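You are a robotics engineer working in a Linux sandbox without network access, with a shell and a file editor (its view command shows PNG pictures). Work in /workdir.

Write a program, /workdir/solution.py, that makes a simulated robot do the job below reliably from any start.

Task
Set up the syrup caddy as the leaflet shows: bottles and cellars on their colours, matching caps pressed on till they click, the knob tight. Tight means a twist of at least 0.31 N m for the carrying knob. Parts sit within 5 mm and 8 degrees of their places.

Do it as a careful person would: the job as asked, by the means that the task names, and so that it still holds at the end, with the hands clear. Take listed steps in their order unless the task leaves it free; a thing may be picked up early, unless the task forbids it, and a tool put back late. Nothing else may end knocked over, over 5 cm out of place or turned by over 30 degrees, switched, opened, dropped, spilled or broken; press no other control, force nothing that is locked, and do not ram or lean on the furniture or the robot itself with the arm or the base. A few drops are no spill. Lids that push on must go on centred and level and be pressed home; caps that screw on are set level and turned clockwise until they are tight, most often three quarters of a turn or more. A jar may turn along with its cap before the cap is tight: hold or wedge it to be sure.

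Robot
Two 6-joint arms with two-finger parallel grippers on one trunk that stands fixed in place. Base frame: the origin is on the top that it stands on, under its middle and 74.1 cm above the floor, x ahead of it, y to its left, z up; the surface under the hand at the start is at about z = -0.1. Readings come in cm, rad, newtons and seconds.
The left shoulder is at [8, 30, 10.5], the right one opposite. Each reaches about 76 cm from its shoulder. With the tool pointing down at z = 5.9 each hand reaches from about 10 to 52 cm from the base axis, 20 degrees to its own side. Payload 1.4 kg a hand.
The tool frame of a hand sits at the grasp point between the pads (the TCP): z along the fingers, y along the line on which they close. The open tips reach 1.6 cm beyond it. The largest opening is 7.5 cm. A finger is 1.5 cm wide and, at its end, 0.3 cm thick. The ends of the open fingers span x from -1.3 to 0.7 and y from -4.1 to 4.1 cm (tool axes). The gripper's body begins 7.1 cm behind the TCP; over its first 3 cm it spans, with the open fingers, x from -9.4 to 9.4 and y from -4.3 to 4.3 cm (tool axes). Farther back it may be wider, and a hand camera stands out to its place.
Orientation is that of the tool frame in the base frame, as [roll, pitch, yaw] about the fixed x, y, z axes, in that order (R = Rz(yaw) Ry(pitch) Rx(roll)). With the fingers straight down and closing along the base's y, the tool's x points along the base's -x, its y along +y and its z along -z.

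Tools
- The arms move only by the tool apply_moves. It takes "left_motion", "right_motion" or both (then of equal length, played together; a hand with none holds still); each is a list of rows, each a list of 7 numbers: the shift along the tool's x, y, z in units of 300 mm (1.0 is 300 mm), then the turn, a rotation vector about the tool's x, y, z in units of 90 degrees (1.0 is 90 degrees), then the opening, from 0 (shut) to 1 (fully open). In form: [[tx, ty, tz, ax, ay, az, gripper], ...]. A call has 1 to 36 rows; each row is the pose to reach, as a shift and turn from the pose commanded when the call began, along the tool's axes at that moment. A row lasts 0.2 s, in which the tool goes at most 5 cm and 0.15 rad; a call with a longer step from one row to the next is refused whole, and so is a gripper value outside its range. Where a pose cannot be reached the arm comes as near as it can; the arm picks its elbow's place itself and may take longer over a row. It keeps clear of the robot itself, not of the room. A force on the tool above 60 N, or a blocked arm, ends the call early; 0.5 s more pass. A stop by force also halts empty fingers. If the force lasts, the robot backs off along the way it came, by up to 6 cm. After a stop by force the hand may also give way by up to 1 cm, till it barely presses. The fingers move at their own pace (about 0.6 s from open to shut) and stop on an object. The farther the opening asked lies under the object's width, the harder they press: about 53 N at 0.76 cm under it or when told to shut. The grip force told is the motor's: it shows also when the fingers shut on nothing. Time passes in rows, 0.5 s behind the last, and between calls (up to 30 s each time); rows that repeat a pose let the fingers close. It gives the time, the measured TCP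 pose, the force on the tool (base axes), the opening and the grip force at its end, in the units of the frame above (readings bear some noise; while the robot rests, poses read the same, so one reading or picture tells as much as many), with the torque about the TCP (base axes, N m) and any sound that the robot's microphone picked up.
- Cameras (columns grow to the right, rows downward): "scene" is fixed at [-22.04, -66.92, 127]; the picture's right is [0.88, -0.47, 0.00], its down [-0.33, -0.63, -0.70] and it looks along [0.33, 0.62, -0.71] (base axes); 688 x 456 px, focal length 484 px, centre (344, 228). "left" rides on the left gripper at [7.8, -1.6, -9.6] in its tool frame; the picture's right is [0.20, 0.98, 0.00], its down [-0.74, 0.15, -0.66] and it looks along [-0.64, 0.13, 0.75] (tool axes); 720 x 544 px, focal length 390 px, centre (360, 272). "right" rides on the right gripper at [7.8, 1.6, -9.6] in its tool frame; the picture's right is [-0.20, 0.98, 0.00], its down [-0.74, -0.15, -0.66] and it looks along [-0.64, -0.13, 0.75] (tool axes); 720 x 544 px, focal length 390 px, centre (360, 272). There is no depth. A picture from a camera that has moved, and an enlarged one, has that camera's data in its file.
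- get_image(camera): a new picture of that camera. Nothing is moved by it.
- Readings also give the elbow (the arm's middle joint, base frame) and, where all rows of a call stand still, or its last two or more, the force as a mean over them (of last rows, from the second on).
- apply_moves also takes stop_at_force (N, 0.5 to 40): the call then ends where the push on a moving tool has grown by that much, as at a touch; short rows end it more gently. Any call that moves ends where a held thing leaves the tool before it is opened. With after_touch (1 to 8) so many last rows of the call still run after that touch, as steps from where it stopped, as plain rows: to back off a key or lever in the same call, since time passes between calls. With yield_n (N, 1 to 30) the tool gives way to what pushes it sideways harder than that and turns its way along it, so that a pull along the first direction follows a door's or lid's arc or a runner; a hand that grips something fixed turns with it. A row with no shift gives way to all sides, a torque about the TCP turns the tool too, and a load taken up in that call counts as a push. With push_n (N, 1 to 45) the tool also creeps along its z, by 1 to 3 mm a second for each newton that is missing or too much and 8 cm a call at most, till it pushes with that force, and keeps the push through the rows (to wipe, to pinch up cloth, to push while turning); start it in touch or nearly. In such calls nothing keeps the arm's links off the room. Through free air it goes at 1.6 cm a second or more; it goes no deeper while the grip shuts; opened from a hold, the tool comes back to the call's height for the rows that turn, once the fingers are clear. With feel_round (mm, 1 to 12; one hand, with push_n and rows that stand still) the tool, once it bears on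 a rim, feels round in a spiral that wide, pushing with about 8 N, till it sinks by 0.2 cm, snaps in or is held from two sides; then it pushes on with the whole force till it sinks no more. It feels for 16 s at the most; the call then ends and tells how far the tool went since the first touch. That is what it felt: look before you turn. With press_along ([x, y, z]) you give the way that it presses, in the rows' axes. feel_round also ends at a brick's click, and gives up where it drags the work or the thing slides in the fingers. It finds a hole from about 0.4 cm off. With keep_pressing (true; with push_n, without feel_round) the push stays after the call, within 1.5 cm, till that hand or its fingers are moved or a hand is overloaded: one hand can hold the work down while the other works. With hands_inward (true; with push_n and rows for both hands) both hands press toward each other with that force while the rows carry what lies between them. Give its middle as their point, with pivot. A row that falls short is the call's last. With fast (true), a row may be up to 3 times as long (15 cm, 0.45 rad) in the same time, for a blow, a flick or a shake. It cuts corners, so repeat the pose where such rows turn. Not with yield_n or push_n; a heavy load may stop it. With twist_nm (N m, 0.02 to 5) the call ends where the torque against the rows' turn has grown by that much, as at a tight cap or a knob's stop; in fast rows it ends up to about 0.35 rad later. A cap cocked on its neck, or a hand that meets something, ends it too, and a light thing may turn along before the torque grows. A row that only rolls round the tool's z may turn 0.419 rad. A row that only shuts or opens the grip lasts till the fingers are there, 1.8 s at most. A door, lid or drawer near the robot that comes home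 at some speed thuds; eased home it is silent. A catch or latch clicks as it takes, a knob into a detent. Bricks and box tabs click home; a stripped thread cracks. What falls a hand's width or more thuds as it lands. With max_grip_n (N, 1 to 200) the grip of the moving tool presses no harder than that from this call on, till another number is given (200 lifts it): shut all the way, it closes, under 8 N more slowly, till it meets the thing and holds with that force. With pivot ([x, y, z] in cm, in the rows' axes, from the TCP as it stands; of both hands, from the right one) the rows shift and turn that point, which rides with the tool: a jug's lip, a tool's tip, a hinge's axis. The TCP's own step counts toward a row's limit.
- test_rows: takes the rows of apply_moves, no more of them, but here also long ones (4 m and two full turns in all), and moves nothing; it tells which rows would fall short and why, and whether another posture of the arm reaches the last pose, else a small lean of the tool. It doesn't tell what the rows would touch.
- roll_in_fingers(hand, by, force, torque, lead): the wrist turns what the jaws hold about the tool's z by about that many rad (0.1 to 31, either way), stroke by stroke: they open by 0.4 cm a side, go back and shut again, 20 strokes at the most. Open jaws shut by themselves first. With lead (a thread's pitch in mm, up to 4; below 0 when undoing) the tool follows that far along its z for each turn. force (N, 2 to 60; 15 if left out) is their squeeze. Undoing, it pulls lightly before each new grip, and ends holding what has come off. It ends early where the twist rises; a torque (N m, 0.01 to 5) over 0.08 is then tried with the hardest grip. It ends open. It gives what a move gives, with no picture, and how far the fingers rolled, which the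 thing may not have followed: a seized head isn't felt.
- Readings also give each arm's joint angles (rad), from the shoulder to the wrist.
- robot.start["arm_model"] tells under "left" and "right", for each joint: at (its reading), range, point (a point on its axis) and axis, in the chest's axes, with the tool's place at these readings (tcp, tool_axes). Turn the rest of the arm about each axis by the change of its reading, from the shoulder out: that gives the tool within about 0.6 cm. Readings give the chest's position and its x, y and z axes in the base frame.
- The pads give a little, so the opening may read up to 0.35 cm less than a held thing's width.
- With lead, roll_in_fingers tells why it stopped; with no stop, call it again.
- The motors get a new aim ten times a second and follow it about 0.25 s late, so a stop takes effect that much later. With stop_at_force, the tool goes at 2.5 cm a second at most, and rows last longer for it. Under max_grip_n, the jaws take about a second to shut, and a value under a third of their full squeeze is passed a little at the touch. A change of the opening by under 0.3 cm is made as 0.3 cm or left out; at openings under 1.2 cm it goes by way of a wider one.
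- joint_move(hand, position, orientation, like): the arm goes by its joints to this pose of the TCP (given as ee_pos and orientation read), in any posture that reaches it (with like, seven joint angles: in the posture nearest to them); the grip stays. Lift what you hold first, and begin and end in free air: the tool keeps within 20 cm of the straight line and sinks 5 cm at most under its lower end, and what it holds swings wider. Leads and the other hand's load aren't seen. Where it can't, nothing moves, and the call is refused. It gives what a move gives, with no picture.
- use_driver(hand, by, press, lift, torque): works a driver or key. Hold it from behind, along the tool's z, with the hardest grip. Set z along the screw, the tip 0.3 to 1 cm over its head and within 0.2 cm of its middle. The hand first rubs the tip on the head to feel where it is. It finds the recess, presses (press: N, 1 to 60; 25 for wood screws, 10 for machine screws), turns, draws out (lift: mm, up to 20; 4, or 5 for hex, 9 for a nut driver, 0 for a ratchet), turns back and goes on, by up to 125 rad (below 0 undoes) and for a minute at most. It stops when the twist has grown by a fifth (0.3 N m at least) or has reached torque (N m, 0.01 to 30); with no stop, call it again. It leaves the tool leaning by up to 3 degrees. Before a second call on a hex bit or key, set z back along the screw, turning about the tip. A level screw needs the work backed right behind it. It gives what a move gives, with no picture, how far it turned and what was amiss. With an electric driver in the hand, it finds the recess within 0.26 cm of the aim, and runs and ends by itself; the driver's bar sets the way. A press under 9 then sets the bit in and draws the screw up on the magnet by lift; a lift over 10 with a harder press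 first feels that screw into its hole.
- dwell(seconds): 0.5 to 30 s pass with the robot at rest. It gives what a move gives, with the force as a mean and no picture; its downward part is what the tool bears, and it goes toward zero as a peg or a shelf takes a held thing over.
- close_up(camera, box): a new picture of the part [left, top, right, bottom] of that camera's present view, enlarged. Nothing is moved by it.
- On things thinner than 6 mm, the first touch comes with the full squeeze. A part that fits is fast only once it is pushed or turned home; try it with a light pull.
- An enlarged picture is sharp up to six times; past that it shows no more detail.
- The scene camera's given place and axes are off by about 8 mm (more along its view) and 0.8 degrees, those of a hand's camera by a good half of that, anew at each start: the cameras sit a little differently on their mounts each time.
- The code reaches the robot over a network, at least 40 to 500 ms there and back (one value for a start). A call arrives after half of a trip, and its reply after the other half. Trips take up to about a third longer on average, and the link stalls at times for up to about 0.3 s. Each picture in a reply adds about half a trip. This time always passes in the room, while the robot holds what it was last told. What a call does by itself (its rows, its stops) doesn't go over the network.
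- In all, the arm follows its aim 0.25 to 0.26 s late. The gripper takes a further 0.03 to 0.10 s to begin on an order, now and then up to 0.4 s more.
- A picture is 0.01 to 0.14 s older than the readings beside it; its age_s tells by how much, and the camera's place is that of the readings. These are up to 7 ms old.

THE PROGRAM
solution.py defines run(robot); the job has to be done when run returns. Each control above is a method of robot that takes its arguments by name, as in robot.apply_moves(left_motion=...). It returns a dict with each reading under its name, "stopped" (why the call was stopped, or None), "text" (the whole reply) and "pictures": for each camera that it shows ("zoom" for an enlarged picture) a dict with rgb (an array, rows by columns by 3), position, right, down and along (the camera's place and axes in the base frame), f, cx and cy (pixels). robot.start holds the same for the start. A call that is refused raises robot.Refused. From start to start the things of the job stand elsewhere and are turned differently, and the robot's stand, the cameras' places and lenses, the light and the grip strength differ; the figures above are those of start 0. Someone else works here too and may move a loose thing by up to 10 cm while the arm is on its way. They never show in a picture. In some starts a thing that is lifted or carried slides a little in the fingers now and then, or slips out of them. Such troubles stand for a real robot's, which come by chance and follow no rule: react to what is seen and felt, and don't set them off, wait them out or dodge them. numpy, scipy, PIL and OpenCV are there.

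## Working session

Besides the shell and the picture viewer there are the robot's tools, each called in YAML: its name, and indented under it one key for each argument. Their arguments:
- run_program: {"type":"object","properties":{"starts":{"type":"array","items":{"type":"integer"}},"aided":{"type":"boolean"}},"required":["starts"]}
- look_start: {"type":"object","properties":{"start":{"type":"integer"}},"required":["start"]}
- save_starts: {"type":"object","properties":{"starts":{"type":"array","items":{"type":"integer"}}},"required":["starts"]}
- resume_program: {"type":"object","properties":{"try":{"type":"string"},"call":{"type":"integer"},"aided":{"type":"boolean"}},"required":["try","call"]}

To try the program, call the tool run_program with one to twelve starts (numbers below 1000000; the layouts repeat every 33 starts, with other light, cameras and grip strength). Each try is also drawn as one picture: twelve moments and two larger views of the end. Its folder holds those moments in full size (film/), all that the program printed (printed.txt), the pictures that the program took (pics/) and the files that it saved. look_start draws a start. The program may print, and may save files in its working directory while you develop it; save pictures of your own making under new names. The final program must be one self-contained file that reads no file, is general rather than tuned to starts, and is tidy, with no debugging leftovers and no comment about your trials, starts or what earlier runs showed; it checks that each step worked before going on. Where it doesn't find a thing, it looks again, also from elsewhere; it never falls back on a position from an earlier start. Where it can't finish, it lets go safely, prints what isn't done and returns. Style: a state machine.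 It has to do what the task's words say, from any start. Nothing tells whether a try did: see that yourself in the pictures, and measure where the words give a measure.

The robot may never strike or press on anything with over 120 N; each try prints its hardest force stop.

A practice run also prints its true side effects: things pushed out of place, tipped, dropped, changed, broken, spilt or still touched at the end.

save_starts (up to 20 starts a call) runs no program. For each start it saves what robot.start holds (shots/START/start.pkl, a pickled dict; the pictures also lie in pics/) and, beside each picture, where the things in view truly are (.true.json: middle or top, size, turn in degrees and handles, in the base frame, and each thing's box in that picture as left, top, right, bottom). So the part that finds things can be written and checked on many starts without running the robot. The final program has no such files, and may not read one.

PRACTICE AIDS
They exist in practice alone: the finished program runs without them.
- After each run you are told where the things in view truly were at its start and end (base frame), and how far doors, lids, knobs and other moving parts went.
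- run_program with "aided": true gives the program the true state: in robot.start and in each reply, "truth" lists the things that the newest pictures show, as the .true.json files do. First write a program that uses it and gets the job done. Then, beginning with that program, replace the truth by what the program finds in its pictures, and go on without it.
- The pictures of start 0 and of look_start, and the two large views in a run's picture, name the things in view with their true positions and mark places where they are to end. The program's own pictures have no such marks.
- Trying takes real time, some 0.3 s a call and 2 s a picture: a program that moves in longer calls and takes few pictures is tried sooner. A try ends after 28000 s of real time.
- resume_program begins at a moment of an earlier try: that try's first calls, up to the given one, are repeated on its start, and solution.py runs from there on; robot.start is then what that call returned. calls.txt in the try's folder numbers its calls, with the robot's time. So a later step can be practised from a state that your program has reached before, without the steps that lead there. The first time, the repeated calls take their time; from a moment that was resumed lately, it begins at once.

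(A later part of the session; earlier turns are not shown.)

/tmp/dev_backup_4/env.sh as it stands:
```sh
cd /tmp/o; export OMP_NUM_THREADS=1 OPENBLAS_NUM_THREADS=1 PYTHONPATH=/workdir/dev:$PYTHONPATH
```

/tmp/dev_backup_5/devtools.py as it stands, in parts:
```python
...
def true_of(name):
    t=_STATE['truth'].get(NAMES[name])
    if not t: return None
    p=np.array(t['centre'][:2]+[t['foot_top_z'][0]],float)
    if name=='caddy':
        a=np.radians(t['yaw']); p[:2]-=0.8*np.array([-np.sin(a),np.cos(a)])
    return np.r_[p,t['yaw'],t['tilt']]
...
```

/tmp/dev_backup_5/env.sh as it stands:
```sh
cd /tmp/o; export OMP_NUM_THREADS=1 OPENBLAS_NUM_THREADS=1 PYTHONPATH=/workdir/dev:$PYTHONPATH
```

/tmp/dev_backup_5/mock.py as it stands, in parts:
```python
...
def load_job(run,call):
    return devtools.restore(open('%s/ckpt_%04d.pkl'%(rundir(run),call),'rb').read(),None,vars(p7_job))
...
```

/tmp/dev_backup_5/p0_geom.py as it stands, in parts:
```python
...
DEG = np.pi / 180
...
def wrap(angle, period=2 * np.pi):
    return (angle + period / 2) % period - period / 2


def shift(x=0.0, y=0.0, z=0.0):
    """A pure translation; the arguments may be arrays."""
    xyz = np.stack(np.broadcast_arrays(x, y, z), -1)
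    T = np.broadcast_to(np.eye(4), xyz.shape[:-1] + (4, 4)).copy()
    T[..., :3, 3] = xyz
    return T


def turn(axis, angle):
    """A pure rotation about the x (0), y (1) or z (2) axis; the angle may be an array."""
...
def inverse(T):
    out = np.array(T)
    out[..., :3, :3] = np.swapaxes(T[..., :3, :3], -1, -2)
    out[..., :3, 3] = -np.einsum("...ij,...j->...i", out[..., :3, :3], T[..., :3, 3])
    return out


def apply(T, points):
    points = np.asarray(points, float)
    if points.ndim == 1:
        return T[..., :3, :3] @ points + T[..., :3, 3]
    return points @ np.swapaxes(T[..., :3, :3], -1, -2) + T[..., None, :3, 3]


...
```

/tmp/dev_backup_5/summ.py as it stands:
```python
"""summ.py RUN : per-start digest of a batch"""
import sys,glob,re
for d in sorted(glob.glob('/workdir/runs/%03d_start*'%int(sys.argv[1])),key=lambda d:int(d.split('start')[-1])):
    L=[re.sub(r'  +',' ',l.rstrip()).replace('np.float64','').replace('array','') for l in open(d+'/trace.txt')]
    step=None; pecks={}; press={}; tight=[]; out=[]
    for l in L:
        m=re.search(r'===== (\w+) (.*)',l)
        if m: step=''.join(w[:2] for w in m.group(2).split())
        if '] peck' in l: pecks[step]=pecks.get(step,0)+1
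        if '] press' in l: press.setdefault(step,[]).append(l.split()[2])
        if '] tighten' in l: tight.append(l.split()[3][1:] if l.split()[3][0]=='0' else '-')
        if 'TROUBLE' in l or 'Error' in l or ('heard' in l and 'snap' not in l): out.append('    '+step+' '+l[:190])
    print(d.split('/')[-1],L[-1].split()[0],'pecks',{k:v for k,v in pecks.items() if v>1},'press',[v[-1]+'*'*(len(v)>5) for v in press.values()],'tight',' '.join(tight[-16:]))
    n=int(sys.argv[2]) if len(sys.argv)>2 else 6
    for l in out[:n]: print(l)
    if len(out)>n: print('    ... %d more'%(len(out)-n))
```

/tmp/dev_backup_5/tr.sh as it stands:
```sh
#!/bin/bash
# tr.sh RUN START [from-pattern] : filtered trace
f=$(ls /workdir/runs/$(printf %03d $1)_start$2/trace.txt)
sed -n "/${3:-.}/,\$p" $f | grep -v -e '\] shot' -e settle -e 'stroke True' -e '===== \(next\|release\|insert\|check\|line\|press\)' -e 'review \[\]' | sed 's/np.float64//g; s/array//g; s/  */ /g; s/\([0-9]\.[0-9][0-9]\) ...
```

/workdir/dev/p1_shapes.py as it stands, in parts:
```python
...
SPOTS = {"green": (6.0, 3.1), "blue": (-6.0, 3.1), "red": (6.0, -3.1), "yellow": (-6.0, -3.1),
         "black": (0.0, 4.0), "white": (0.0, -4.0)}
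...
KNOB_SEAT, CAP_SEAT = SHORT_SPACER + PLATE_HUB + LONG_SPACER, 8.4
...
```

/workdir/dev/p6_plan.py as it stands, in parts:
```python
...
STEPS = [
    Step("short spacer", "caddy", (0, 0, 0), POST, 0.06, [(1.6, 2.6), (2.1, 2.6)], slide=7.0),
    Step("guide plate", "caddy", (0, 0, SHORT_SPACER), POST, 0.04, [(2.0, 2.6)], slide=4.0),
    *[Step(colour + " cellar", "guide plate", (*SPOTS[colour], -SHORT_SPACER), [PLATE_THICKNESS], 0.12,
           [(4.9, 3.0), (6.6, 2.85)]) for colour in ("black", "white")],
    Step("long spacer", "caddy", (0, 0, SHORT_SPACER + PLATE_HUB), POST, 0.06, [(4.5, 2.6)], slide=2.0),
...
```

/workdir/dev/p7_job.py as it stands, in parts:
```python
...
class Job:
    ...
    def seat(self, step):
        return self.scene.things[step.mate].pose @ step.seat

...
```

run_program:
  starts: [38,47,49,51,68,74,76,77,78,79,81,66]
  aided: true

```text
start 38: the program ran to its end; ended at 1182 s after 582 calls; force stops 0; side effects: none; picture: runs/035_start38/film.png
truly, at the start (base frame, cm): syrup caddy base middle [21.0, 12.6, 6.5], turned -173.0 degrees; maple syrup bottle middle [35.8, 31.8, 4.4], turned -76.0 degrees; cherry syrup bottle middle [32.3, 45.4, 4.4], turned -76.0 degrees; blueberry syrup bottle middle [34.0, 38.6, 4.4], turned -76.0 degrees; apple syrup bottle middle [27.1, 40.4, 4.4], turned -76.0 degrees; small salt cellar middle [14.3, 34.2, 3.3], turned 89.0 degrees; small pepper cellar middle [22.7, 29.7, 3.3], turned 41.0 degrees; guide plate middle [39.7, -4.3, 2.1], turned -79.0 degrees; short spacer middle [26.9, -6.9, 0.9], turned 54.0 degrees; long spacer middle [29.8, -12.5, 2.7], turned -159.0 degrees; hotcake sign middle [28.3, -19.2, 3.4], turned -76.0 degrees; yellow pour cap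 middle [18.5, 44.1, 1.3], turned 134.0 degrees; red pour cap middle [16.9, 24.7, 1.3], turned -73.0 degrees; blue pour cap middle [12.3, 42.4, 1.3], turned -101.0 degrees; green pour cap middle [19.7, 37.0, 1.3], turned -54.0 degrees; carrying knob middle [34.1, -21.5, 1.6], turned 26.0 degrees
truly, at the end (base frame, cm): syrup caddy base middle [20.8, 12.6, 6.5], turned -173.0 degrees; maple syrup bottle middle [26.2, 17.0, 5.2], turned -24.0 degrees; cherry syrup bottle middle [14.3, 15.8, 5.2], turned -128.0 degrees; blueberry syrup bottle middle [26.8, 11.1, 5.2], turned -166.0 degrees; apple syrup bottle middle [15.1, 9.8, 5.2], turned 144.0 degrees; small salt cellar middle [20.2, 17.3, 4.1], turned 96.0 degrees; small pepper cellar middle [21.0, 9.5, 4.1], turned -20.0 degrees; guide plate middle [20.7, 13.4, 4.6], turned -173.0 degrees; long spacer middle [20.6, 13.4, 9.3], turned -138.0 degrees; hotcake sign middle [21.7, 5.8, 4.2], turned 8.0 degrees; yellow pour cap middle [26.2, 17.0, 10.5], turned 126.0 degrees; red pour cap middle [14.3, 15.8, 10.5], turned 139.0 degrees; blue pour cap middle [26.8, 11.1, 10.5], turned -177.0 degrees; carrying knob middle [20.7, 13.4, 14.3], turned 94.0 degrees; teal t-shirt middle [35.9, -37.5, 1.4], its own corners (two of the hem, then the upper outer ends) [[32.4, -33.2, -0.5], [36.6, -37.7, -0.6], [30.7, -42.2, -0.7], [46.0, -30.4, -0.6]], the middle of its top edge [40.4, -41.0, -0.6], 22% lying open; grey drying tray middle [25.3, 36.4, -0.2], turned -76.0 degrees
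The knob is tight: 0.52 N m.
The caddy is set up.

start 47: the program ran to its end; ended at 1241 s after 651 calls; force stops 0; side effects: none; picture: runs/035_start47/film.png
truly, at the start (base frame, cm): syrup caddy base middle [41.4, -1.1, 6.3], turned 97.0 degrees; maple syrup bottle middle [47.8, 16.2, 4.3], turned -94.0 degrees; cherry syrup bottle middle [48.8, 30.2, 4.3], turned -94.0 degrees; blueberry syrup bottle middle [48.3, 23.2, 4.3], turned -94.0 degrees; apple syrup bottle middle [42.2, 27.1, 4.3], turned -94.0 degrees; small salt cellar middle [30.8, 27.4, 3.2], turned -161.0 degrees; small pepper cellar middle [30.9, 22.2, 3.2], turned 80.0 degrees; guide plate middle [42.8, -25.5, 2.0], turned -94.0 degrees; hotcake sign middle [25.2, -28.8, 3.2], turned -94.0 degrees; yellow pour cap middle [36.8, 31.0, 1.1], turned -94.0 degrees; red pour cap middle [31.6, 15.4, 1.1], turned -92.0 degrees; blue pour cap middle [36.3, 24.0, 1.1], turned -94.0 degrees; green pour cap middle [42.0, 19.6, 1.1], turned -94.0 degrees; carrying knob middle [29.5, -34.3, 1.4], turned 140.0 degrees; grey drying tray middle [39.3, 23.8, -0.4], turned -94.0 degrees; brown drying tray middle [36.0, -25.1, -0.1], turned -94.0 degrees
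truly, at the end (base frame, cm): syrup caddy base middle [41.5, -1.2, 6.3], turned 97.0 degrees; maple syrup bottle middle [46.0, -6.6, 5.1], turned -48.0 degrees; cherry syrup bottle middle [44.7, 5.5, 5.1], turned -173.0 degrees; blueberry syrup bottle middle [39.8, -7.4, 5.1], turned -64.0 degrees; apple syrup bottle middle [38.5, 4.7, 5.1], turned -147.0 degrees; small salt cellar middle [46.2, -0.6, 4.0], turned 120.0 degrees; small pepper cellar middle [38.4, -1.5, 4.0], turned -18.0 degrees; guide plate middle [42.3, -1.1, 4.4], turned -83.0 degrees; long spacer middle [42.2, -1.1, 9.1], turned -102.0 degrees; hotcake sign middle [34.7, -2.0, 4.0], turned -83.0 degrees; yellow pour cap middle [46.0, -6.6, 10.3], turned -99.0 degrees; red pour cap middle [44.7, 5.5, 10.3], turned -55.0 degrees; blue pour cap middle [39.8, -7.4, 10.3], turned -177.0 degrees; green pour cap middle [38.5, 4.7, 10.3], turned -143.0 degrees; carrying knob middle [42.3, -1.1, 14.1], turned -146.0 degrees; teal t-shirt middle [26.3, -49.6, 1.2], its own corners (two of the hem, then the upper outer ends) [[24.3, -44.4, -0.6], [26.8, -50.1, -0.8], [19.9, -52.5, -0.8], [38.0, -46.0, -0.8]], the middle of its top edge [29.5, -54.4, -0.8], 22% lying open
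The knob is tight: 0.61 N m.
The caddy is set up.

start 49: the program ran to its end; ended at 1316 s after 641 calls; force stops 0; side effects: none; picture: runs/035_start49/film.png
truly, at the start (base frame, cm): syrup caddy base middle [26.4, 8.1, 7.2], turned 8.0 degrees; maple syrup bottle middle [42.0, 27.7, 5.2], turned -79.0 degrees; cherry syrup bottle middle [39.3, 41.5, 5.2], turned -79.0 degrees; blueberry syrup bottle middle [40.6, 34.6, 5.2], turned -79.0 degrees; apple syrup bottle middle [29.3, 40.5, 5.2], turned -152.0 degrees; small salt cellar middle [21.2, 34.8, 4.1], turned -79.0 degrees; small pepper cellar middle [24.1, 28.4, 4.1], turned -165.0 degrees; guide plate middle [45.8, -9.8, 2.9], turned -81.0 degrees; short spacer middle [32.4, -12.9, 1.7], turned -135.0 degrees; long spacer middle [37.4, -18.0, 3.4], turned -78.0 degrees; hotcake sign middle [32.5, -23.7, 4.1], turned -78.0 degrees; yellow pour cap middle [22.2, 40.3, 2.0], turned 122.0 degrees; red pour cap middle [29.7, 23.2, 2.0], turned 170.0 degrees; blue pour cap middle [28.9, 32.2, 2.0], turned -79.0 degrees; green pour cap middle [34.5, 33.7, 2.0], turned 107.0 degrees; carrying knob middle [42.0, -25.1, 2.3], turned -132.0 degrees
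truly, at the end (base frame, cm): syrup caddy base middle [26.4, 7.9, 7.2], turned 6.0 degrees; maple syrup bottle middle [21.0, 3.6, 6.0], turned 152.0 degrees; cherry syrup bottle middle [32.7, 4.8, 6.0], turned 116.0 degrees; blueberry syrup bottle middle [20.3, 9.6, 6.0], turned 26.0 degrees; small salt cellar middle [26.8, 3.3, 4.9], turned -110.0 degrees; guide plate middle [26.5, 7.1, 5.4], turned 6.0 degrees; long spacer middle [26.5, 7.2, 10.0], turned -44.0 degrees; hotcake sign middle [25.7, 14.8, 4.9], turned -173.0 degrees; yellow pour cap middle [21.0, 3.6, 11.2], turned -135.0 degrees; red pour cap middle [32.7, 4.8, 11.2], turned -139.0 degrees; blue pour cap middle [20.3, 9.6, 11.2], turned -124.0 degrees; carrying knob middle [26.5, 7.1, 15.0], turned -27.0 degrees; red napkin middle [21.2, 58.2, 1.4], its own corners [[17.0, 60.3, 0.0], [14.8, 51.0, 1.3], [22.2, 43.8, 0.1], [30.9, 68.1, 0.0]], 37% lying open; teal t-shirt middle [38.7, -41.5, 2.1], its own corners (two of the hem, then the upper outer ends) [[35.4, -37.0, 0.3], [39.3, -41.7, 0.1], [33.3, -45.9, 0.1], [49.1, -34.9, 0.1]], the middle of its top edge [43.0, -45.2, 0.1], 22% lying open; grey drying tray middle [31.8, 32.8, 0.5], turned -79.0 degrees; brown drying tray middle [41.8, -17.1, 0.8], turned -78.0 degrees
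The knob is tight: 0.57 N m.
insert: the sign jams on its way in
The caddy is set up.

start 51: the program ran to its end; ended at 1436 s after 673 calls; force stops 0; side effects: none; picture: runs/035_start51/film.png
truly, at the start (base frame, cm): syrup caddy base middle [23.0, -23.2, 7.1], turned -113.0 degrees; maple syrup bottle middle [44.7, -10.9, 5.0], turned -103.0 degrees; cherry syrup bottle middle [47.9, 2.7, 5.0], turned -103.0 degrees; blueberry syrup bottle middle [46.3, -4.1, 5.0], turned -103.0 degrees; apple syrup bottle middle [40.9, 0.7, 5.0], turned -103.0 degrees; small salt cellar middle [29.5, 6.2, 3.9], turned 31.0 degrees; small pepper cellar middle [28.7, -3.3, 3.9], turned -136.0 degrees; guide plate middle [32.8, -50.7, 2.7], turned -104.0 degrees; short spacer middle [23.3, -42.6, 1.5], turned 11.0 degrees; long spacer middle [18.0, -56.3, 3.3], turned -151.0 degrees; hotcake sign middle [14.9, -50.9, 4.0], turned -104.0 degrees; yellow pour cap middle [36.2, 5.4, 1.9], turned -103.0 degrees; red pour cap middle [33.0, -8.2, 1.9], turned -103.0 degrees; blue pour cap middle [34.6, -1.4, 1.9], turned -103.0 degrees; green pour cap middle [39.5, -6.6, 1.9], turned -103.0 degrees; carrying knob middle [17.2, -40.8, 2.2], turned 138.0 degrees
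truly, at the end (base frame, cm): syrup caddy base middle [23.0, -23.3, 7.1], turned -113.0 degrees; maple syrup bottle middle [21.8, -16.3, 5.8], turned -58.0 degrees; cherry syrup bottle middle [17.0, -27.5, 5.8], turned -91.0 degrees; blueberry syrup bottle middle [27.2, -18.8, 5.8], turned -134.0 degrees; apple syrup bottle middle [22.6, -29.7, 5.8], turned 99.0 degrees; small salt cellar middle [18.7, -21.4, 4.7], turned -15.0 degrees; small pepper cellar middle [25.8, -24.3, 4.7], turned 105.0 degrees; guide plate middle [22.2, -23.0, 5.2], turned -113.0 degrees; long spacer middle [22.2, -23.1, 9.9], turned -71.0 degrees; hotcake sign middle [29.4, -26.0, 4.8], turned 67.0 degrees; yellow pour cap middle [21.8, -16.3, 11.1], turned -30.0 degrees; red pour cap middle [17.0, -27.5, 11.1], turned -83.0 degrees; blue pour cap middle [27.2, -18.8, 11.1], turned -126.0 degrees; green pour cap middle [22.6, -29.7, 11.1], turned 173.0 degrees; carrying knob middle [22.2, -23.0, 14.9], turned 119.0 degrees; brown drying tray middle [26.4, -49.1, 0.6], turned -104.0 degrees
pick: things are not where they were
The knob is tight: 0.60 N m.
line_up: there is no free way for the right arm
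line_up: there is no free way for the right arm
insert: the yellow bottle jams on its way in
The caddy is set up.

start 68: the program ran to its end; ended at 1602 s after 686 calls; force stops 0; side effects: none; picture: runs/035_start68/film.png
truly, at the start (base frame, cm): syrup caddy base middle [31.9, 7.5, 6.6], turned 12.0 degrees; maple syrup bottle middle [44.2, 25.3, 4.5], turned -85.0 degrees; cherry syrup bottle middle [43.0, 39.2, 4.5], turned -85.0 degrees; blueberry syrup bottle middle [43.6, 32.3, 4.5], turned -85.0 degrees; apple syrup bottle middle [37.0, 35.2, 4.5], turned -85.0 degrees; small salt cellar middle [24.3, 34.6, 3.4], turned -85.0 degrees; small pepper cellar middle [25.0, 26.7, 3.4], turned -85.0 degrees; guide plate middle [45.6, -16.7, 2.2], turned -85.0 degrees; short spacer middle [35.6, -9.1, 1.0], turned -178.0 degrees; hotcake sign middle [28.7, -22.7, 3.5], turned -85.0 degrees; yellow pour cap middle [31.1, 38.2, 1.4], turned -85.0 degrees; red pour cap middle [31.0, 24.7, 1.4], turned 176.0 degrees; blue pour cap middle [31.7, 31.3, 1.4], turned -85.0 degrees; green pour cap middle [38.0, 27.8, 1.4], turned -85.0 degrees; carrying knob middle [27.2, -15.6, 1.7], turned 18.0 degrees; grey drying tray middle [34.7, 31.5, -0.1], turned -85.0 degrees
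truly, at the end (base frame, cm): syrup caddy base middle [30.1, 7.4, 6.6], turned 10.0 degrees; maple syrup bottle middle [24.8, 2.6, 5.3], turned 161.0 degrees; cherry syrup bottle middle [36.4, 4.5, 5.3], turned -75.0 degrees; blueberry syrup bottle middle [23.8, 8.9, 5.3], turned -173.0 degrees; apple syrup bottle middle [35.6, 10.4, 5.3], turned -31.0 degrees; small salt cellar middle [30.7, 2.7, 4.2], turned -143.0 degrees; small pepper cellar middle [29.5, 10.7, 4.2], turned -163.0 degrees; guide plate middle [30.2, 6.6, 4.7], turned 8.0 degrees; long spacer middle [30.1, 6.6, 9.4], turned 57.0 degrees; hotcake sign middle [28.9, 13.9, 4.3], turned -170.0 degrees; yellow pour cap middle [24.8, 2.6, 10.6], turned -133.0 degrees; red pour cap middle [36.4, 4.5, 10.6], turned -154.0 degrees; blue pour cap middle [23.8, 8.9, 10.6], turned -107.0 degrees; green pour cap middle [35.6, 10.4, 10.6], turned -77.0 degrees; carrying knob middle [30.2, 6.6, 14.4], turned 43.0 degrees; teal t-shirt middle [32.9, -43.1, 1.5], its own corners (two of the hem, then the upper outer ends) [[30.2, -38.2, -0.4], [33.6, -43.4, -0.5], [27.1, -46.9, -0.6], [44.0, -37.7, -0.5]], the middle of its top edge [36.8, -47.3, -0.5], 22% lying open
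pick: stopped in row 5 (left hand): the held thing left the tool; the commanded pose is now the measured one
pick: things are not where they were
The knob is tight: 0.62 N m.
The caddy is set up.

start 74: the program ran to its end; ended at 1200 s after 646 calls; force stops 0; side effects: none; picture: runs/035_start74/film.png
truly, at the start (base frame, cm): syrup caddy base middle [37.8, 9.6, 6.9], turned 20.0 degrees; maple syrup bottle middle [44.0, 26.9, 4.9], turned -82.0 degrees; cherry syrup bottle middle [42.0, 40.8, 4.9], turned -82.0 degrees; blueberry syrup bottle middle [44.6, 34.3, 4.9], turned 95.0 degrees; apple syrup bottle middle [36.3, 36.4, 4.9], turned -82.0 degrees; small salt cellar middle [23.6, 35.1, 3.8], turned -82.0 degrees; small pepper cellar middle [24.8, 27.2, 3.8], turned -82.0 degrees; guide plate middle [47.9, -15.0, 2.6], turned -82.0 degrees; short spacer middle [37.9, -15.6, 1.4], turned 48.0 degrees; long spacer middle [29.3, -13.1, 3.1], turned -95.0 degrees; hotcake sign middle [31.4, -21.9, 3.8], turned -82.0 degrees; yellow pour cap middle [30.1, 39.0, 1.7], turned -82.0 degrees; red pour cap middle [26.2, 22.1, 1.7], turned 107.0 degrees; blue pour cap middle [31.1, 32.1, 1.7], turned -82.0 degrees; green pour cap middle [32.8, 26.0, 1.7], turned 18.0 degrees; carrying knob middle [37.7, -23.0, 2.0], turned -82.0 degrees
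truly, at the end (base frame, cm): syrup caddy base middle [38.4, 8.9, 6.9], turned 16.0 degrees; maple syrup bottle middle [33.7, 3.7, 5.7], turned 174.0 degrees; cherry syrup bottle middle [45.3, 6.7, 5.7], turned -150.0 degrees; blueberry syrup bottle middle [32.0, 9.5, 5.7], turned 51.0 degrees; apple syrup bottle middle [43.5, 12.4, 5.7], turned -99.0 degrees; small salt cellar middle [39.5, 4.3, 4.6], turned -133.0 degrees; small pepper cellar middle [37.4, 12.1, 4.6], turned -159.0 degrees; guide plate middle [38.6, 8.1, 5.1], turned -165.0 degrees; long spacer middle [38.6, 8.1, 9.7], turned -103.0 degrees; hotcake sign middle [36.4, 15.5, 4.6], turned -165.0 degrees; yellow pour cap middle [33.7, 3.7, 10.9], turned -134.0 degrees; red pour cap middle [45.3, 6.7, 10.9], turned -170.0 degrees; blue pour cap middle [32.0, 9.5, 10.9], turned -97.0 degrees; green pour cap middle [43.5, 12.4, 10.9], turned 41.0 degrees; carrying knob middle [38.6, 8.1, 14.7], turned -36.0 degrees; teal t-shirt middle [36.9, -42.0, 1.9], its own corners (two of the hem, then the upper outer ends) [[33.9, -37.3, 0.0], [37.5, -42.3, -0.1], [31.2, -46.1, -0.2], [47.6, -36.0, -0.2]], the middle of its top edge [41.0, -46.0, -0.1], 22% lying open
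insert: the guide plate jams on its way in
The knob is tight: 0.59 N m.
The caddy is set up.

start 76: the program ran to its end; ended at 1143 s after 621 calls; force stops 0; side effects: none; picture: runs/035_start76/film.png
truly, at the start (base frame, cm): syrup caddy base middle [26.3, 2.9, 6.3], turned -171.0 degrees; maple syrup bottle middle [42.8, 20.4, 4.3], turned -88.0 degrees; cherry syrup bottle middle [42.2, 34.4, 4.3], turned -88.0 degrees; blueberry syrup bottle middle [42.5, 27.4, 4.3], turned -88.0 degrees; apple syrup bottle middle [36.1, 30.7, 4.3], turned -88.0 degrees; small salt cellar middle [23.3, 30.7, 3.2], turned -88.0 degrees; small pepper cellar middle [22.8, 25.2, 3.2], turned 131.0 degrees; guide plate middle [43.0, -19.6, 2.0], turned -89.0 degrees; short spacer middle [25.1, -18.5, 0.8], turned 11.0 degrees; long spacer middle [26.9, -14.0, 2.5], turned -5.0 degrees; hotcake sign middle [25.8, -24.6, 3.2], turned -89.0 degrees; yellow pour cap middle [30.2, 34.0, 1.1], turned -88.0 degrees; red pour cap middle [30.8, 20.0, 1.1], turned -88.0 degrees; blue pour cap middle [29.9, 27.8, 1.1], turned -86.0 degrees; green pour cap middle [36.8, 18.2, 1.1], turned -70.0 degrees; carrying knob middle [31.9, -26.4, 1.4], turned -89.0 degrees
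truly, at the end (base frame, cm): syrup caddy base middle [26.3, 2.8, 6.3], turned -171.0 degrees; maple syrup bottle middle [31.7, 7.4, 5.1], turned -27.0 degrees; cherry syrup bottle middle [19.7, 5.6, 5.1], turned -131.0 degrees; blueberry syrup bottle middle [32.4, 1.5, 5.1], turned 4.0 degrees; apple syrup bottle middle [20.7, -0.1, 5.1], turned 155.0 degrees; small salt cellar middle [25.5, 7.8, 4.0], turned 176.0 degrees; guide plate middle [26.2, 3.7, 4.5], turned 9.0 degrees; long spacer middle [26.3, 3.6, 9.1], turned -27.0 degrees; hotcake sign middle [27.4, -3.9, 4.0], turned -171.0 degrees; yellow pour cap middle [31.7, 7.4, 10.3], turned 39.0 degrees; red pour cap middle [19.7, 5.6, 10.3], turned -149.0 degrees; blue pour cap middle [32.4, 1.5, 10.3], turned -131.0 degrees; carrying knob middle [26.2, 3.6, 14.1], turned -31.0 degrees; teal t-shirt middle [30.6, -46.9, 1.3], its own corners (two of the hem, then the upper outer ends) [[28.0, -42.0, -0.6], [31.3, -47.3, -0.7], [24.7, -50.6, -0.8], [41.8, -41.8, -0.8]], the middle of its top edge [34.4, -51.2, -0.7], 22% lying open; red napkin middle [26.8, 54.2, 0.5], its own corners [[22.9, 56.8, -0.9], [19.6, 48.0, 0.4], [25.9, 39.8, -0.7], [37.9, 62.7, -0.9]], 37% lying open; grey drying tray middle [33.5, 27.1, -0.4], turned -88.0 degrees
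The knob is tight: 0.58 N m.
The caddy is set up.

start 77: the program ran to its end; ended at 1315 s after 648 calls; force stops 0; side effects: none; picture: runs/035_start77/film.png
truly, at the start (base frame, cm): syrup caddy base middle [30.1, 7.7, 6.9], turned -89.0 degrees; maple syrup bottle middle [45.2, 24.4, 4.9], turned -87.0 degrees; cherry syrup bottle middle [45.8, 39.8, 4.9], turned 137.0 degrees; blueberry syrup bottle middle [47.0, 32.0, 4.9], turned 6.0 degrees; apple syrup bottle middle [38.3, 34.5, 4.9], turned -87.0 degrees; small salt cellar middle [25.6, 34.3, 3.8], turned -87.0 degrees; small pepper cellar middle [24.7, 24.4, 3.8], turned 8.0 degrees; guide plate middle [45.1, -19.1, 2.6], turned -87.0 degrees; short spacer middle [34.1, -21.4, 1.4], turned -146.0 degrees; long spacer middle [26.8, -14.5, 3.1], turned -99.0 degrees; hotcake sign middle [28.1, -24.6, 3.8], turned -87.0 degrees; yellow pour cap middle [25.2, 39.5, 1.7], turned 120.0 degrees; red pour cap middle [33.2, 23.7, 1.7], turned -87.0 degrees; blue pour cap middle [32.8, 30.7, 1.7], turned -87.0 degrees; green pour cap middle [39.0, 27.0, 1.7], turned -87.0 degrees; carrying knob middle [33.6, -12.1, 2.0], turned 88.0 degrees
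truly, at the end (base frame, cm): syrup caddy base middle [30.2, 7.6, 6.9], turned -90.0 degrees; maple syrup bottle middle [26.2, 13.7, 5.7], turned -126.0 degrees; cherry syrup bottle middle [26.0, 1.6, 5.7], turned 38.0 degrees; blueberry syrup bottle middle [32.5, 13.4, 5.7], turned -23.0 degrees; apple syrup bottle middle [32.2, 1.6, 5.7], turned -141.0 degrees; small salt cellar middle [25.4, 7.7, 4.6], turned 115.0 degrees; small pepper cellar middle [33.5, 7.4, 4.6], turned 59.0 degrees; guide plate middle [29.3, 7.6, 5.1], turned -91.0 degrees; long spacer middle [29.3, 7.7, 9.7], turned -39.0 degrees; hotcake sign middle [37.1, 7.6, 4.6], turned 90.0 degrees; yellow pour cap middle [26.2, 13.7, 10.9], turned -76.0 degrees; red pour cap middle [26.0, 1.6, 10.9], turned 17.0 degrees; blue pour cap middle [32.5, 13.4, 10.9], turned -66.0 degrees; green pour cap middle [32.2, 1.6, 10.9], turned -118.0 degrees; carrying knob middle [29.3, 7.6, 14.7], turned 115.0 degrees; teal t-shirt middle [31.9, -43.6, 1.9], its own corners (two of the hem, then the upper outer ends) [[29.3, -38.7, 0.0], [32.5, -44.0, -0.2], [25.9, -47.2, -0.2], [43.2, -38.6, -0.2]], the middle of its top edge [35.7, -48.0, -0.1], 22% lying open
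The knob is tight: 0.57 N m.
insert: the red bottle jams on its way in
The caddy is set up.

start 78: the program ran to its end; ended at 1564 s after 669 calls; force stops 0; side effects: none; picture: runs/035_start78/film.png
truly, at the start (base frame, cm): syrup caddy base middle [30.6, 4.5, 7.2], turned -90.0 degrees; maple syrup bottle middle [48.2, 21.4, 5.1], turned -92.0 degrees; cherry syrup bottle middle [48.7, 35.4, 5.1], turned -92.0 degrees; blueberry syrup bottle middle [48.5, 28.4, 5.1], turned -92.0 degrees; small salt cellar middle [31.0, 31.1, 4.0], turned -76.0 degrees; guide plate middle [44.6, -20.5, 2.8], turned -92.0 degrees; short spacer middle [28.9, -14.1, 1.6], turned -176.0 degrees; long spacer middle [26.6, -18.3, 3.4], turned -17.0 degrees; hotcake sign middle [27.2, -24.5, 4.1], turned -92.0 degrees; yellow pour cap middle [36.7, 35.8, 2.0], turned -92.0 degrees; red pour cap middle [34.9, 22.6, 2.0], turned 39.0 degrees; blue pour cap middle [36.5, 28.8, 2.0], turned -92.0 degrees; green pour cap middle [42.3, 24.6, 2.0], turned -92.0 degrees; carrying knob middle [33.1, -26.7, 2.3], turned -92.0 degrees; grey drying tray middle [39.5, 28.7, 0.5], turned -92.0 degrees; brown drying tray middle [37.8, -20.3, 0.7], turned -92.0 degrees
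truly, at the end (base frame, cm): syrup caddy base middle [30.2, 1.7, 7.2], turned 145.0 degrees; maple syrup bottle middle [37.2, 1.3, 5.9], turned -68.0 degrees; cherry syrup bottle middle [27.6, 8.6, 5.9], turned 177.0 degrees; blueberry syrup bottle middle [33.4, -3.6, 5.9], turned 171.0 degrees; apple syrup bottle middle [23.9, 3.5, 5.9], turned 83.0 degrees; small salt cellar middle [32.8, 5.6, 4.8], turned -1.0 degrees; small pepper cellar middle [28.2, -0.9, 4.8], turned -37.0 degrees; guide plate middle [30.6, 2.4, 5.3], turned 143.0 degrees; long spacer middle [30.5, 2.4, 10.0], turned -165.0 degrees; hotcake sign middle [26.2, -3.9, 4.9], turned -36.0 degrees; yellow pour cap middle [37.2, 1.3, 11.2], turned -144.0 degrees; red pour cap middle [27.6, 8.6, 11.2], turned 39.0 degrees; blue pour cap middle [33.4, -3.6, 11.2], turned -151.0 degrees; green pour cap middle [23.9, 3.5, 11.2], turned -84.0 degrees; carrying knob middle [30.6, 2.4, 15.0], turned -156.0 degrees; teal t-shirt middle [29.0, -45.2, 2.1], its own corners (two of the hem, then the upper outer ends) [[26.8, -40.1, 0.2], [29.6, -45.6, 0.1], [22.7, -48.3, 0.0], [40.6, -41.2, 0.1]], the middle of its top edge [32.3, -49.9, 0.1], 22% lying open
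tighten: the knob took only 0.35 N m
pick: things are not where they were
tighten: the knob took only 0.24 N m
pick: things are not where they were
The knob is tight: 0.39 N m.
The caddy is set up.

start 79: the program ran to its end; ended at 1359 s after 654 calls; force stops 0; side effects: none; picture: runs/035_start79/film.png
truly, at the start (base frame, cm): syrup caddy base middle [32.9, -2.2, 6.5], turned -102.0 degrees; maple syrup bottle middle [47.5, 11.2, 4.4], turned -101.0 degrees; cherry syrup bottle middle [50.2, 25.0, 4.4], turned -101.0 degrees; blueberry syrup bottle middle [48.9, 18.1, 4.4], turned -101.0 degrees; apple syrup bottle middle [43.4, 22.8, 4.4], turned -101.0 degrees; small salt cellar middle [29.9, 25.0, 3.3], turned -96.0 degrees; small pepper cellar middle [27.7, 15.8, 3.3], turned 177.0 degrees; guide plate middle [37.2, -29.5, 2.1], turned -101.0 degrees; short spacer middle [20.0, -20.1, 0.9], turned 134.0 degrees; hotcake sign middle [19.4, -30.6, 3.4], turned -101.0 degrees; yellow pour cap middle [38.4, 27.3, 1.3], turned -101.0 degrees; red pour cap middle [35.7, 13.6, 1.3], turned -101.0 degrees; blue pour cap middle [37.1, 20.4, 1.3], turned -101.0 degrees; green pour cap middle [42.2, 15.3, 1.3], turned -101.0 degrees; carrying knob middle [22.9, -34.5, 1.6], turned 4.0 degrees; brown drying tray middle [30.5, -28.2, 0.0], turned -101.0 degrees
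truly, at the end (base frame, cm): syrup caddy base middle [32.9, -2.2, 6.5], turned -103.0 degrees; maple syrup bottle middle [30.4, 4.7, 5.2], turned -123.0 degrees; cherry syrup bottle middle [27.9, -7.1, 5.2], turned 172.0 degrees; blueberry syrup bottle middle [36.4, 3.4, 5.2], turned -83.0 degrees; apple syrup bottle middle [34.0, -8.4, 5.2], turned -136.0 degrees; small salt cellar middle [28.1, -1.1, 4.1], turned 127.0 degrees; small pepper cellar middle [35.8, -2.9, 4.1], turned -138.0 degrees; guide plate middle [32.1, -2.0, 4.6], turned -103.0 degrees; long spacer middle [32.1, -2.0, 9.3], turned 110.0 degrees; hotcake sign middle [39.4, -3.6, 4.2], turned -103.0 degrees; yellow pour cap middle [30.4, 4.7, 10.5], turned -117.0 degrees; red pour cap middle [27.9, -7.1, 10.5], turned -99.0 degrees; blue pour cap middle [36.4, 3.4, 10.5], turned -59.0 degrees; green pour cap middle [34.0, -8.4, 10.5], turned -128.0 degrees; carrying knob middle [32.1, -2.0, 14.3], turned 106.0 degrees; teal t-shirt middle [17.8, -51.4, 1.4], its own corners (two of the hem, then the upper outer ends) [[16.5, -46.0, -0.5], [18.3, -51.9, -0.6], [11.1, -53.4, -0.7], [29.9, -49.3, -0.6]], the middle of its top edge [20.3, -56.5, -0.6], 22% lying open
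The knob is tight: 0.51 N m.
insert: the blue bottle jams on its way in
The caddy is set up.

start 81: the program ran to its end; ended at 1229 s after 605 calls; force stops 0; side effects: none; picture: runs/035_start81/film.png
truly, at the start (base frame, cm): syrup caddy base middle [37.0, 5.9, 6.9], turned -79.0 degrees; maple syrup bottle middle [45.0, 23.1, 4.9], turned -86.0 degrees; cherry syrup bottle middle [44.0, 37.0, 4.9], turned -86.0 degrees; blueberry syrup bottle middle [44.5, 30.1, 4.9], turned -86.0 degrees; apple syrup bottle middle [38.0, 33.1, 4.9], turned -86.0 degrees; small salt cellar middle [26.1, 19.2, 3.8], turned 84.0 degrees; small pepper cellar middle [39.6, 20.2, 3.8], turned -18.0 degrees; guide plate middle [45.2, -19.6, 2.6], turned -86.0 degrees; short spacer middle [31.9, -15.0, 1.4], turned -85.0 degrees; long spacer middle [34.0, -20.3, 3.1], turned -86.0 degrees; hotcake sign middle [28.3, -25.2, 3.8], turned -86.0 degrees; yellow pour cap middle [32.1, 36.2, 1.7], turned -86.0 degrees; red pour cap middle [25.6, 27.3, 1.7], turned 45.0 degrees; blue pour cap middle [31.7, 30.9, 1.7], turned -166.0 degrees; green pour cap middle [38.8, 25.7, 1.7], turned -86.0 degrees; carrying knob middle [34.4, -26.8, 2.0], turned -86.0 degrees
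truly, at the end (base frame, cm): syrup caddy base middle [36.4, 5.7, 6.9], turned -80.0 degrees; maple syrup bottle middle [31.6, 10.9, 5.7], turned -113.0 degrees; cherry syrup bottle middle [33.3, -0.7, 5.7], turned -166.0 degrees; blueberry syrup bottle middle [37.6, 11.9, 5.7], turned 21.0 degrees; apple syrup bottle middle [39.4, 0.0, 5.7], turned -121.0 degrees; small salt cellar middle [31.4, 4.9, 4.6], turned -18.0 degrees; small pepper cellar middle [39.3, 6.3, 4.6], turned 142.0 degrees; guide plate middle [35.5, 5.6, 5.1], turned -80.0 degrees; long spacer middle [35.4, 5.6, 9.7], turned -61.0 degrees; hotcake sign middle [43.1, 7.0, 4.6], turned -80.0 degrees; yellow pour cap middle [31.6, 10.9, 10.9], turned -83.0 degrees; red pour cap middle [33.3, -0.7, 10.9], turned -12.0 degrees; blue pour cap middle [37.6, 11.9, 10.9], turned -161.0 degrees; green pour cap middle [39.4, 0.0, 10.9], turned -121.0 degrees; carrying knob middle [35.5, 5.6, 14.7], turned -34.0 degrees; teal t-shirt middle [32.6, -45.1, 1.9], its own corners (two of the hem, then the upper outer ends) [[29.9, -40.2, 0.0], [33.2, -45.4, -0.2], [26.6, -48.8, -0.2], [43.7, -39.9, -0.2]], the middle of its top edge [36.4, -49.4, -0.1], 22% lying open
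The knob is tight: 0.55 N m.
The caddy is set up.

start 66: the program ran to its end; ended at 1229 s after 636 calls; force stops 0; side effects: none; picture: runs/035_start66/film.png
truly, at the start (base frame, cm): syrup caddy base middle [25.6, 1.6, 7.2], turned 27.0 degrees; maple syrup bottle middle [45.4, 19.2, 5.1], turned -89.0 degrees; cherry syrup bottle middle [45.1, 33.2, 5.1], turned -89.0 degrees; blueberry syrup bottle middle [45.2, 26.2, 5.1], turned -89.0 degrees; apple syrup bottle middle [38.9, 29.5, 5.1], turned -89.0 degrees; small salt cellar middle [25.0, 35.2, 4.0], turned -60.0 degrees; small pepper cellar middle [38.5, 35.6, 4.0], turned -45.0 degrees; guide plate middle [43.3, -23.8, 2.8], turned -86.0 degrees; long spacer middle [29.2, -15.9, 3.4], turned -150.0 degrees; hotcake sign middle [26.4, -29.6, 4.1], turned -86.0 degrees; yellow pour cap middle [33.1, 32.9, 2.0], turned -89.0 degrees; red pour cap middle [33.4, 18.9, 2.0], turned -89.0 degrees; blue pour cap middle [25.3, 24.9, 2.0], turned 60.0 degrees; green pour cap middle [24.7, 18.2, 2.0], turned 149.0 degrees; carrying knob middle [32.5, -31.1, 2.3], turned -86.0 degrees; grey drying tray middle [36.2, 26.0, 0.5], turned -89.0 degrees
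truly, at the end (base frame, cm): syrup caddy base middle [25.8, 1.4, 7.2], turned 25.0 degrees; maple syrup bottle middle [21.9, -4.4, 5.9], turned 169.0 degrees; cherry syrup bottle middle [32.7, 0.3, 5.9], turned -63.0 degrees; blueberry syrup bottle middle [19.5, 1.0, 5.9], turned -177.0 degrees; apple syrup bottle middle [30.2, 5.8, 5.9], turned -26.0 degrees; small salt cellar middle [27.5, -2.9, 4.8], turned -111.0 degrees; small pepper cellar middle [24.3, 4.2, 4.8], turned -177.0 degrees; guide plate middle [26.1, 0.7, 5.3], turned 24.0 degrees; long spacer middle [26.1, 0.6, 10.0], turned -156.0 degrees; hotcake sign middle [23.0, 7.6, 4.9], turned 25.0 degrees; yellow pour cap middle [21.9, -4.4, 11.2], turned 166.0 degrees; red pour cap middle [32.7, 0.3, 11.2], turned -86.0 degrees; blue pour cap middle [19.5, 1.0, 11.2], turned -88.0 degrees; green pour cap middle [30.2, 5.8, 11.2], turned -68.0 degrees; carrying knob middle [26.1, 0.7, 15.0], turned 4.0 degrees; teal t-shirt middle [29.9, -48.3, 2.1], its own corners (two of the hem, then the upper outer ends) [[27.5, -43.4, 0.2], [30.5, -48.7, 0.1], [23.8, -51.8, 0.0], [41.3, -43.7, 0.1]], the middle of its top edge [33.6, -52.8, 0.1], 22% lying open
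The knob is tight: 0.54 N m.
The caddy is set up.
```

```bash
cd /workdir/dev; cat > judge.py <<'E'
"""judge.py RUN : final errors by the last known truth (aided runs)"""
from mock import *
import sys,os
for d in sorted(glob.glob('/workdir/runs/%03d_start*'%int(sys.argv[1])),key=lambda d:int(d.split('start')[-1])):
    n=d.split('start')[-1]; last=sorted(glob.glob(d+'/ckpt_*'))[-1]; job,_=load_job('%s:%s'%(sys.argv[1],n),int(last[-8:-4]))
    c=true_of('caddy'); C=shift(c[0],c[1],c[2]+1.2)@turn(2,c[3]*DEG); out=[]
    for st in STEPS:
        k=st.name.split(); at=np.r_[SPOTS[k[0]],CAP_SEAT*(k[1]=='cap')] if k[0] in SPOTS else st.seat[:3,3]
        p=true_of(st.name); e=apply(inverse(C),p[:3])-at
        out.append((np.linalg.norm(e),p[4],st.name))
    print(n,'plate yaw',wrap(true_of('guide plate')[3]-c[3],180),' '.join('%s %.2f/%d'%(s,e,t) for e,t,s in sorted(out)[::-1] if e>.25 or t>2))
E
. /workdir/dev/env.sh; python /workdir/dev/judge.py 35; cd /workdir/dev; python summ.py 35 3 | cut -c1-260; W=170 ./tr.sh 35 78 'tighten' | grep -v '\] \(follow\|find\|memory\|at \)' | sed '/pick green bottle/,$d' | head -100
```

```text
38 plate yaw 0.0 
47 plate yaw 0.0 red cap 0.28/0 red bottle 0.28/0
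49 plate yaw 0.0 yellow cap 0.26/0 yellow bottle 0.26/0
51 plate yaw 0.0 black cellar 0.29/0 blue cap 0.29/0 blue bottle 0.29/0
66 plate yaw -1.0 white cellar 0.33/0 yellow cap 0.29/0 yellow bottle 0.29/0
68 plate yaw -2.0 green cap 0.31/0 green bottle 0.31/0 red cap 0.30/0 red bottle 0.30/0 sign 0.30/5 blue cap 0.28/0 blue bottle 0.28/0
74 plate yaw -1.0 green cap 0.37/0 green bottle 0.37/0
76 plate yaw 0.0 green cap 0.31/0 green bottle 0.31/0 white cellar 0.26/0
77 plate yaw -1.0 red cap 0.30/0 red bottle 0.30/0 green cap 0.30/0 green bottle 0.30/0
78 plate yaw -2.0 blue cap 0.40/0 blue bottle 0.40/0 red cap 0.28/0 red bottle 0.28/0 green cap 0.25/0 green bottle 0.25/0
79 plate yaw 0.0 blue cap 0.29/0 blue bottle 0.29/0 sign 0.27/5 green cap 0.27/0 green bottle 0.27/0
81 plate yaw 0.0 green cap 0.36/0 green bottle 0.36/0 red cap 0.35/0 red bottle 0.35/0 white cellar 0.27/0 black cellar 0.26/0
035_start38 [582|1182|124] pecks {} press ['20', '20', '27', '20'] tight .36 .51 .53
035_start47 [651|1241|138] pecks {'yebo': 2, 'blca': 3, 'yeca': 2} press ['27', '20', '27', '20'] tight .16 .28 .29 .41 .40 .45 .46 .54 .68
035_start49 [641|1316|119] pecks {'yeca': 3, 'si': 4} press ['12', '12', '12', '12'] tight .29 .32 .34 .42 .53 .61
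    si [625|1287|116] TROUBLE insert the sign jams on its way in [ 25.3 14.8 2.6 -173. 1. ]
035_start51 [673|1436|271] pecks {'yebo': 2} press ['20', '34', '34', '27'] tight .31 .28 .23 .34 .55 .66
    kn [168|378|65] TROUBLE pick things are not where they were [ 19.9 -50.5 0.2 -104. 180. ]
    rebo [494|1086|217] TROUBLE line_up there is no free way for the right arm [ 47.5 2.7 4.7 -105. 1. ]
    rebo [495|1092|221] TROUBLE line_up there is no free way for the right arm [ 47.5 2.7 4.7 -105. 1. ]
    ... 1 more
035_start66 [636|1228|119] pecks {'blca': 3, 'si': 6} press ['20', '12', '20', '20'] tight .18 .26 .36 .37 .53 .55
035_start68 [686|1602|133] pecks {'si': 6} press ['42', '42', '42', '42'] tight .18 .30 .25 .44 .53 .72
    blce [112|320|57] heard ['stopped in row 5 (left hand): the held thing left the tool; the commanded pose is now the measured one']
    blce [112|320|57] TROUBLE pick stopped in row 5 (left hand): the held thing left the tool; the commanded pose is now the measured one [ 25. 26.8 -0.3 -82. 0. ]
    kn [188|488|73] TROUBLE pick things are not where they were [ 33. -19.3 -0.3 10. 0. ]
035_start74 [646|1200|123] pecks {'gupl': 2, 'si': 5} press ['20', '20', '20', '20'] tight .35 .40 .58 .60
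    gupl [100|244|52] TROUBLE insert the guide plate jams on its way in [ 38. 8.8 11. -159. 5. ]
035_start76 [621|1143|121] pecks {'grca': 3, 'si': 2} press ['34', '42', '42', '42'] tight .32 .42 .49 .68
035_start77 [648|1315|121] pecks {'rebo': 2, 'si': 7} press ['27', '20', '20', '20'] tight .16 .21 .32 .36 .43 .47 .67
    rebo [467|972|88] TROUBLE insert the red bottle jams on its way in [26.1 1.7 3.2 38. 2. ]
035_start78 [669|1563|135] pecks {} press ['12', '12', '20', '12'] tight .27 .28 .20 .23 .26 .12 .25 .20 .25 .22 .39 .39 .34 .39 .38 .39
    kn [393|924|65] TROUBLE tighten the knob took only 0.35 N m [ 30.6 2.8 13. -63. 0. ]
    kn [398|937|66] TROUBLE pick things are not where they were [ 30.6 2.8 13. -63. 0. ]
    kn [427|1006|75] TROUBLE tighten the knob took only 0.24 N m [ 30.7 2.8 13. -95. 0. ]
    ... 1 more
035_start79 [654|1358|126] pecks {'kn': 2, 'blbo': 2, 'yeca': 8, 'si': 3} press ['27', '27', '20', '34'] tight .30 .35 .53 .49
    blbo [441|946|83] TROUBLE insert the blue bottle jams on its way in [ 36.2 3.3 2.9 -84. 1. ]
035_start81 [605|1229|116] pecks {'rebo': 2} press ['27', '27', '20', '12'] tight .37 .42 .69
[383|904|65] ===== tighten knob
[384|907|65] tighten 3.00 0.21 [-0.13 0.02 -0.12] [ 1.4 1.4 10.3] [2.5 0.71 1.85] 3.50
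[385|909|65] tighten 6.00 0.29 [-0.14 -0.02 -0.13] [-1.5 -0.1 6.8] [2.41 0.81 2.42] 3.50
[386|911|65] tighten 9.00 0.26 [-0.18 0.01 -0.16] [1.7 0.7 8.8] [2.55 0.67 2.11] 3.50
[387|913|65] tighten 12.00 0.26 [-0.07 -0.1 -0.17] [0.5 0.3 7.1] [2.47 0.82 2.5 ] 3.50
[388|915|65] tighten 15.00 0.30 [-0.1 -0.13 -0.17] [0. 0.4 7.4] [2.62 0.77 2.7 ] 3.50
[389|916|65] tighten 18.00 0.31 [-0.18 -0.07 -0.16] [-0.3 -1.7 6.8] [2.51 0.77 2.65] 3.50
[390|918|65] tighten 21.00 0.40 [-0.03 -0.11 -0.16] [ 0.9 -0.3 8.8] [2.9 0.91 3.05] 3.50
[391|920|65] tighten 24.00 0.27 [-0.06 -0.03 -0.16] [ 0.2 -0.8 7.1] [2.67 0.72 2.48] 3.50
[392|922|65] tighten 27.00 0.28 [-0.09 0.02 -0.15] [-0.7 0.5 7.3] [2.62 0.73 2.62] 3.50
[393|924|65] TROUBLE tighten the knob took only 0.35 N m [ 30.6 2.8 13. -63. 0. ]
[393|924|65] ===== recover knob
[395|927|65] ===== survey knob
[395|927|65] ===== pick knob
[395|927|66] grasp left rank 0 score -0.27 tilt 16 take -0.08 set -0.09 slide 0.0 False
[398|937|66] hover (107, 0.83) [-0.02 0.01 -0.02 -0. -0. -0. ]
[398|937|66] review [('caddy', 73, 0.0), ('guide plate', 123, 0.15)] 303 0.35
[398|937|66] TROUBLE pick things are not where they were [ 30.6 2.8 13. -63. 0. ]
[398|937|66] ===== recover knob
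[400|941|66] ===== survey knob
[407|962|73] assembly [30.67 2.82] -124.24 [ 30.64 2.85 -0.1 -124. 0. ]
[407|962|74] ===== pick knob
[407|962|74] grasp left rank 0 score -0.29 tilt 16 take -0.12 set -0.06 slide 0.0 False
[409|974|75] hover (106, 0.84) [-0. 0. 0. -0. -0. 0.]
[411|979|75] gripped 3.41 3.60 31.20 [-0.07 0.04 0.03]
[411|979|75] ===== screw knob
[413|983|75] stroke False 0.00 [ 0.1 0.05 -0.02] 0.26 [-1.1 0. 0.6] 3.41
[417|988|75] centre 101 0.77 [ 0.07 -0.05] [ 0.07 -0.1 ] -0.04 [ 30.65 2.79 -0.1 -137. 0. ]
[419|992|75] ===== tighten knob
[420|994|75] tighten 3.00 0.20 [ 0. -0.11 0.03] [-1. 0. -0.1] [0.14 0.27 1.78] 3.50
[421|996|75] tighten 6.00 0.23 [ 0.06 -0.1 0.03] [-0.3 -0.7 2.3] [-0.02 0.32 1.93] 3.50
[422|998|75] tighten 9.00 0.26 [ 0.12 -0.09 0.05] [ 1. -0.4 3.1] [0.02 0.29 1.77] 3.50
[423|999|75] tighten 12.00 0.12 [-0.04 0.08 0.06] [ 0.9 -2.1 3.1] [0.24 0.26 1.41] 3.50
[424|1001|75] tighten 15.00 0.25 [0.06 0.09 0.05] [-1.5 0.1 2.3] [0.15 0.42 2.01] 3.50
[425|1003|75] tighten 18.00 0.20 [0.02 0.08 0.05] [-1.3 -0.2 3.4] [0.1 0.35 1.84] 3.50
[426|1005|75] tighten 21.00 0.25 [-0.07 -0.01 0.05] [ 0.1 -0.9 2.5] [0.16 0.39 1.93] 3.50
[427|1006|75] TROUBLE tighten the knob took only 0.24 N m [ 30.7 2.8 13. -95. 0. ]
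[427|1006|75] ===== recover knob
[429|1010|75] ===== survey knob
[429|1010|75] ===== pick knob
[429|1010|75] grasp right rank 0 score -0.45 tilt 20 take -0.12 set -0.15 slide 0.0 False
[432|1020|76] hover (103, 0.89) [-0.02 -0.01 -0.04 0. -0. 0. ]
[432|1020|76] review [('guide plate', 79, 0.1), ('black cellar', 60, 0.21), ('white cellar', 104, 0.17)] 346 0.38
[432|1020|76] TROUBLE pick things are not where they were [ 30.7 2.8 13. -95. 0. ]
[432|1020|76] ===== recover knob
[434|1023|76] ===== survey knob
[441|1044|82] assembly [30.75 2.81] -156.01 [ 30.77 2.83 -0.1 -156. 0. ]
[441|1044|83] ===== pick knob
[441|1044|84] grasp right rank 0 score -0.33 tilt 20 take -0.06 set -0.09 slide 0.0 False
[444|1060|84] hover (103, 0.79) [-0.02 0.01 -0.01 0. -0. -0. ]
[447|1068|84] gripped 3.48 3.60 26.00 [ 0.07 -0.02 -0.11]
[447|1068|84] ===== screw knob
[451|1076|84] stroke False -0.00 [ 0.08 -0.08 -0.12] 0.24 [-1.7 -2.1 1.1] 3.48
[455|1081|84] centre 108 0.83 [ 0.12 -0.11] [ 0.19 -0.13] -0.01 [ 30.77 2.65 -0.1 160. 0. ]
[457|1085|84] ===== tighten knob
[458|1090|84] tighten 3.00 0.22 [-0.33 -0.06 -0.4 ] [-1.6 -0.5 16.7] [5.33 1.15 2.69] 3.48
[459|1092|84] tighten 6.00 0.39 [-0.35 -0.12 -0.36] [ 1.4 0.9 17.7] [5.37 1.37 3.45] 3.48
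[460|1094|85] tighten 9.00 0.39 [-0.33 -0.17 -0.37] [ 1.2 0.7 17.1] [5.42 1.28 3.38] 3.48
[461|1096|85] tighten 12.00 0.34 [-0.35 -0.28 -0.38] [ 0.6 -0.2 17.4] [5.36 1.2 3.34] 3.48
[462|1098|85] tighten 15.00 0.39 [-0.4 -0.31 -0.38] [ 0. 0.1 15.2] [5.26 1.13 3.38] 3.48
[463|1099|85] tighten 18.00 0.38 [-0.37 -0.32 -0.37] [ 0.5 -0.4 15.1] [5.32 1.1 3.26] 3.48
[464|1101|85] tighten 21.00 0.39 [-0.37 -0.33 -0.37] [ 0. 1.2 17.4] [5.2 1. 3.46] 3.48
[474|1130|91] assembly [30.63 2.41] 144.80 [ 30.66 2.36 -0.1 145. 0. ]
[475|1130|92] check False [-0.01 -0.02 -0.01] 0.16 [ 30.6 2.4 13. -156. 0. ] [ 30.66 2.36 -0.1 145. 0. ]
[479|1150|93] check (99, 0.80) [-0.01 -0.03 -0. ] 0.20 [ 30.6 2.4 13. -156. 0. ] [ 30.66 2.36 -0.1 145. 0. ]
```

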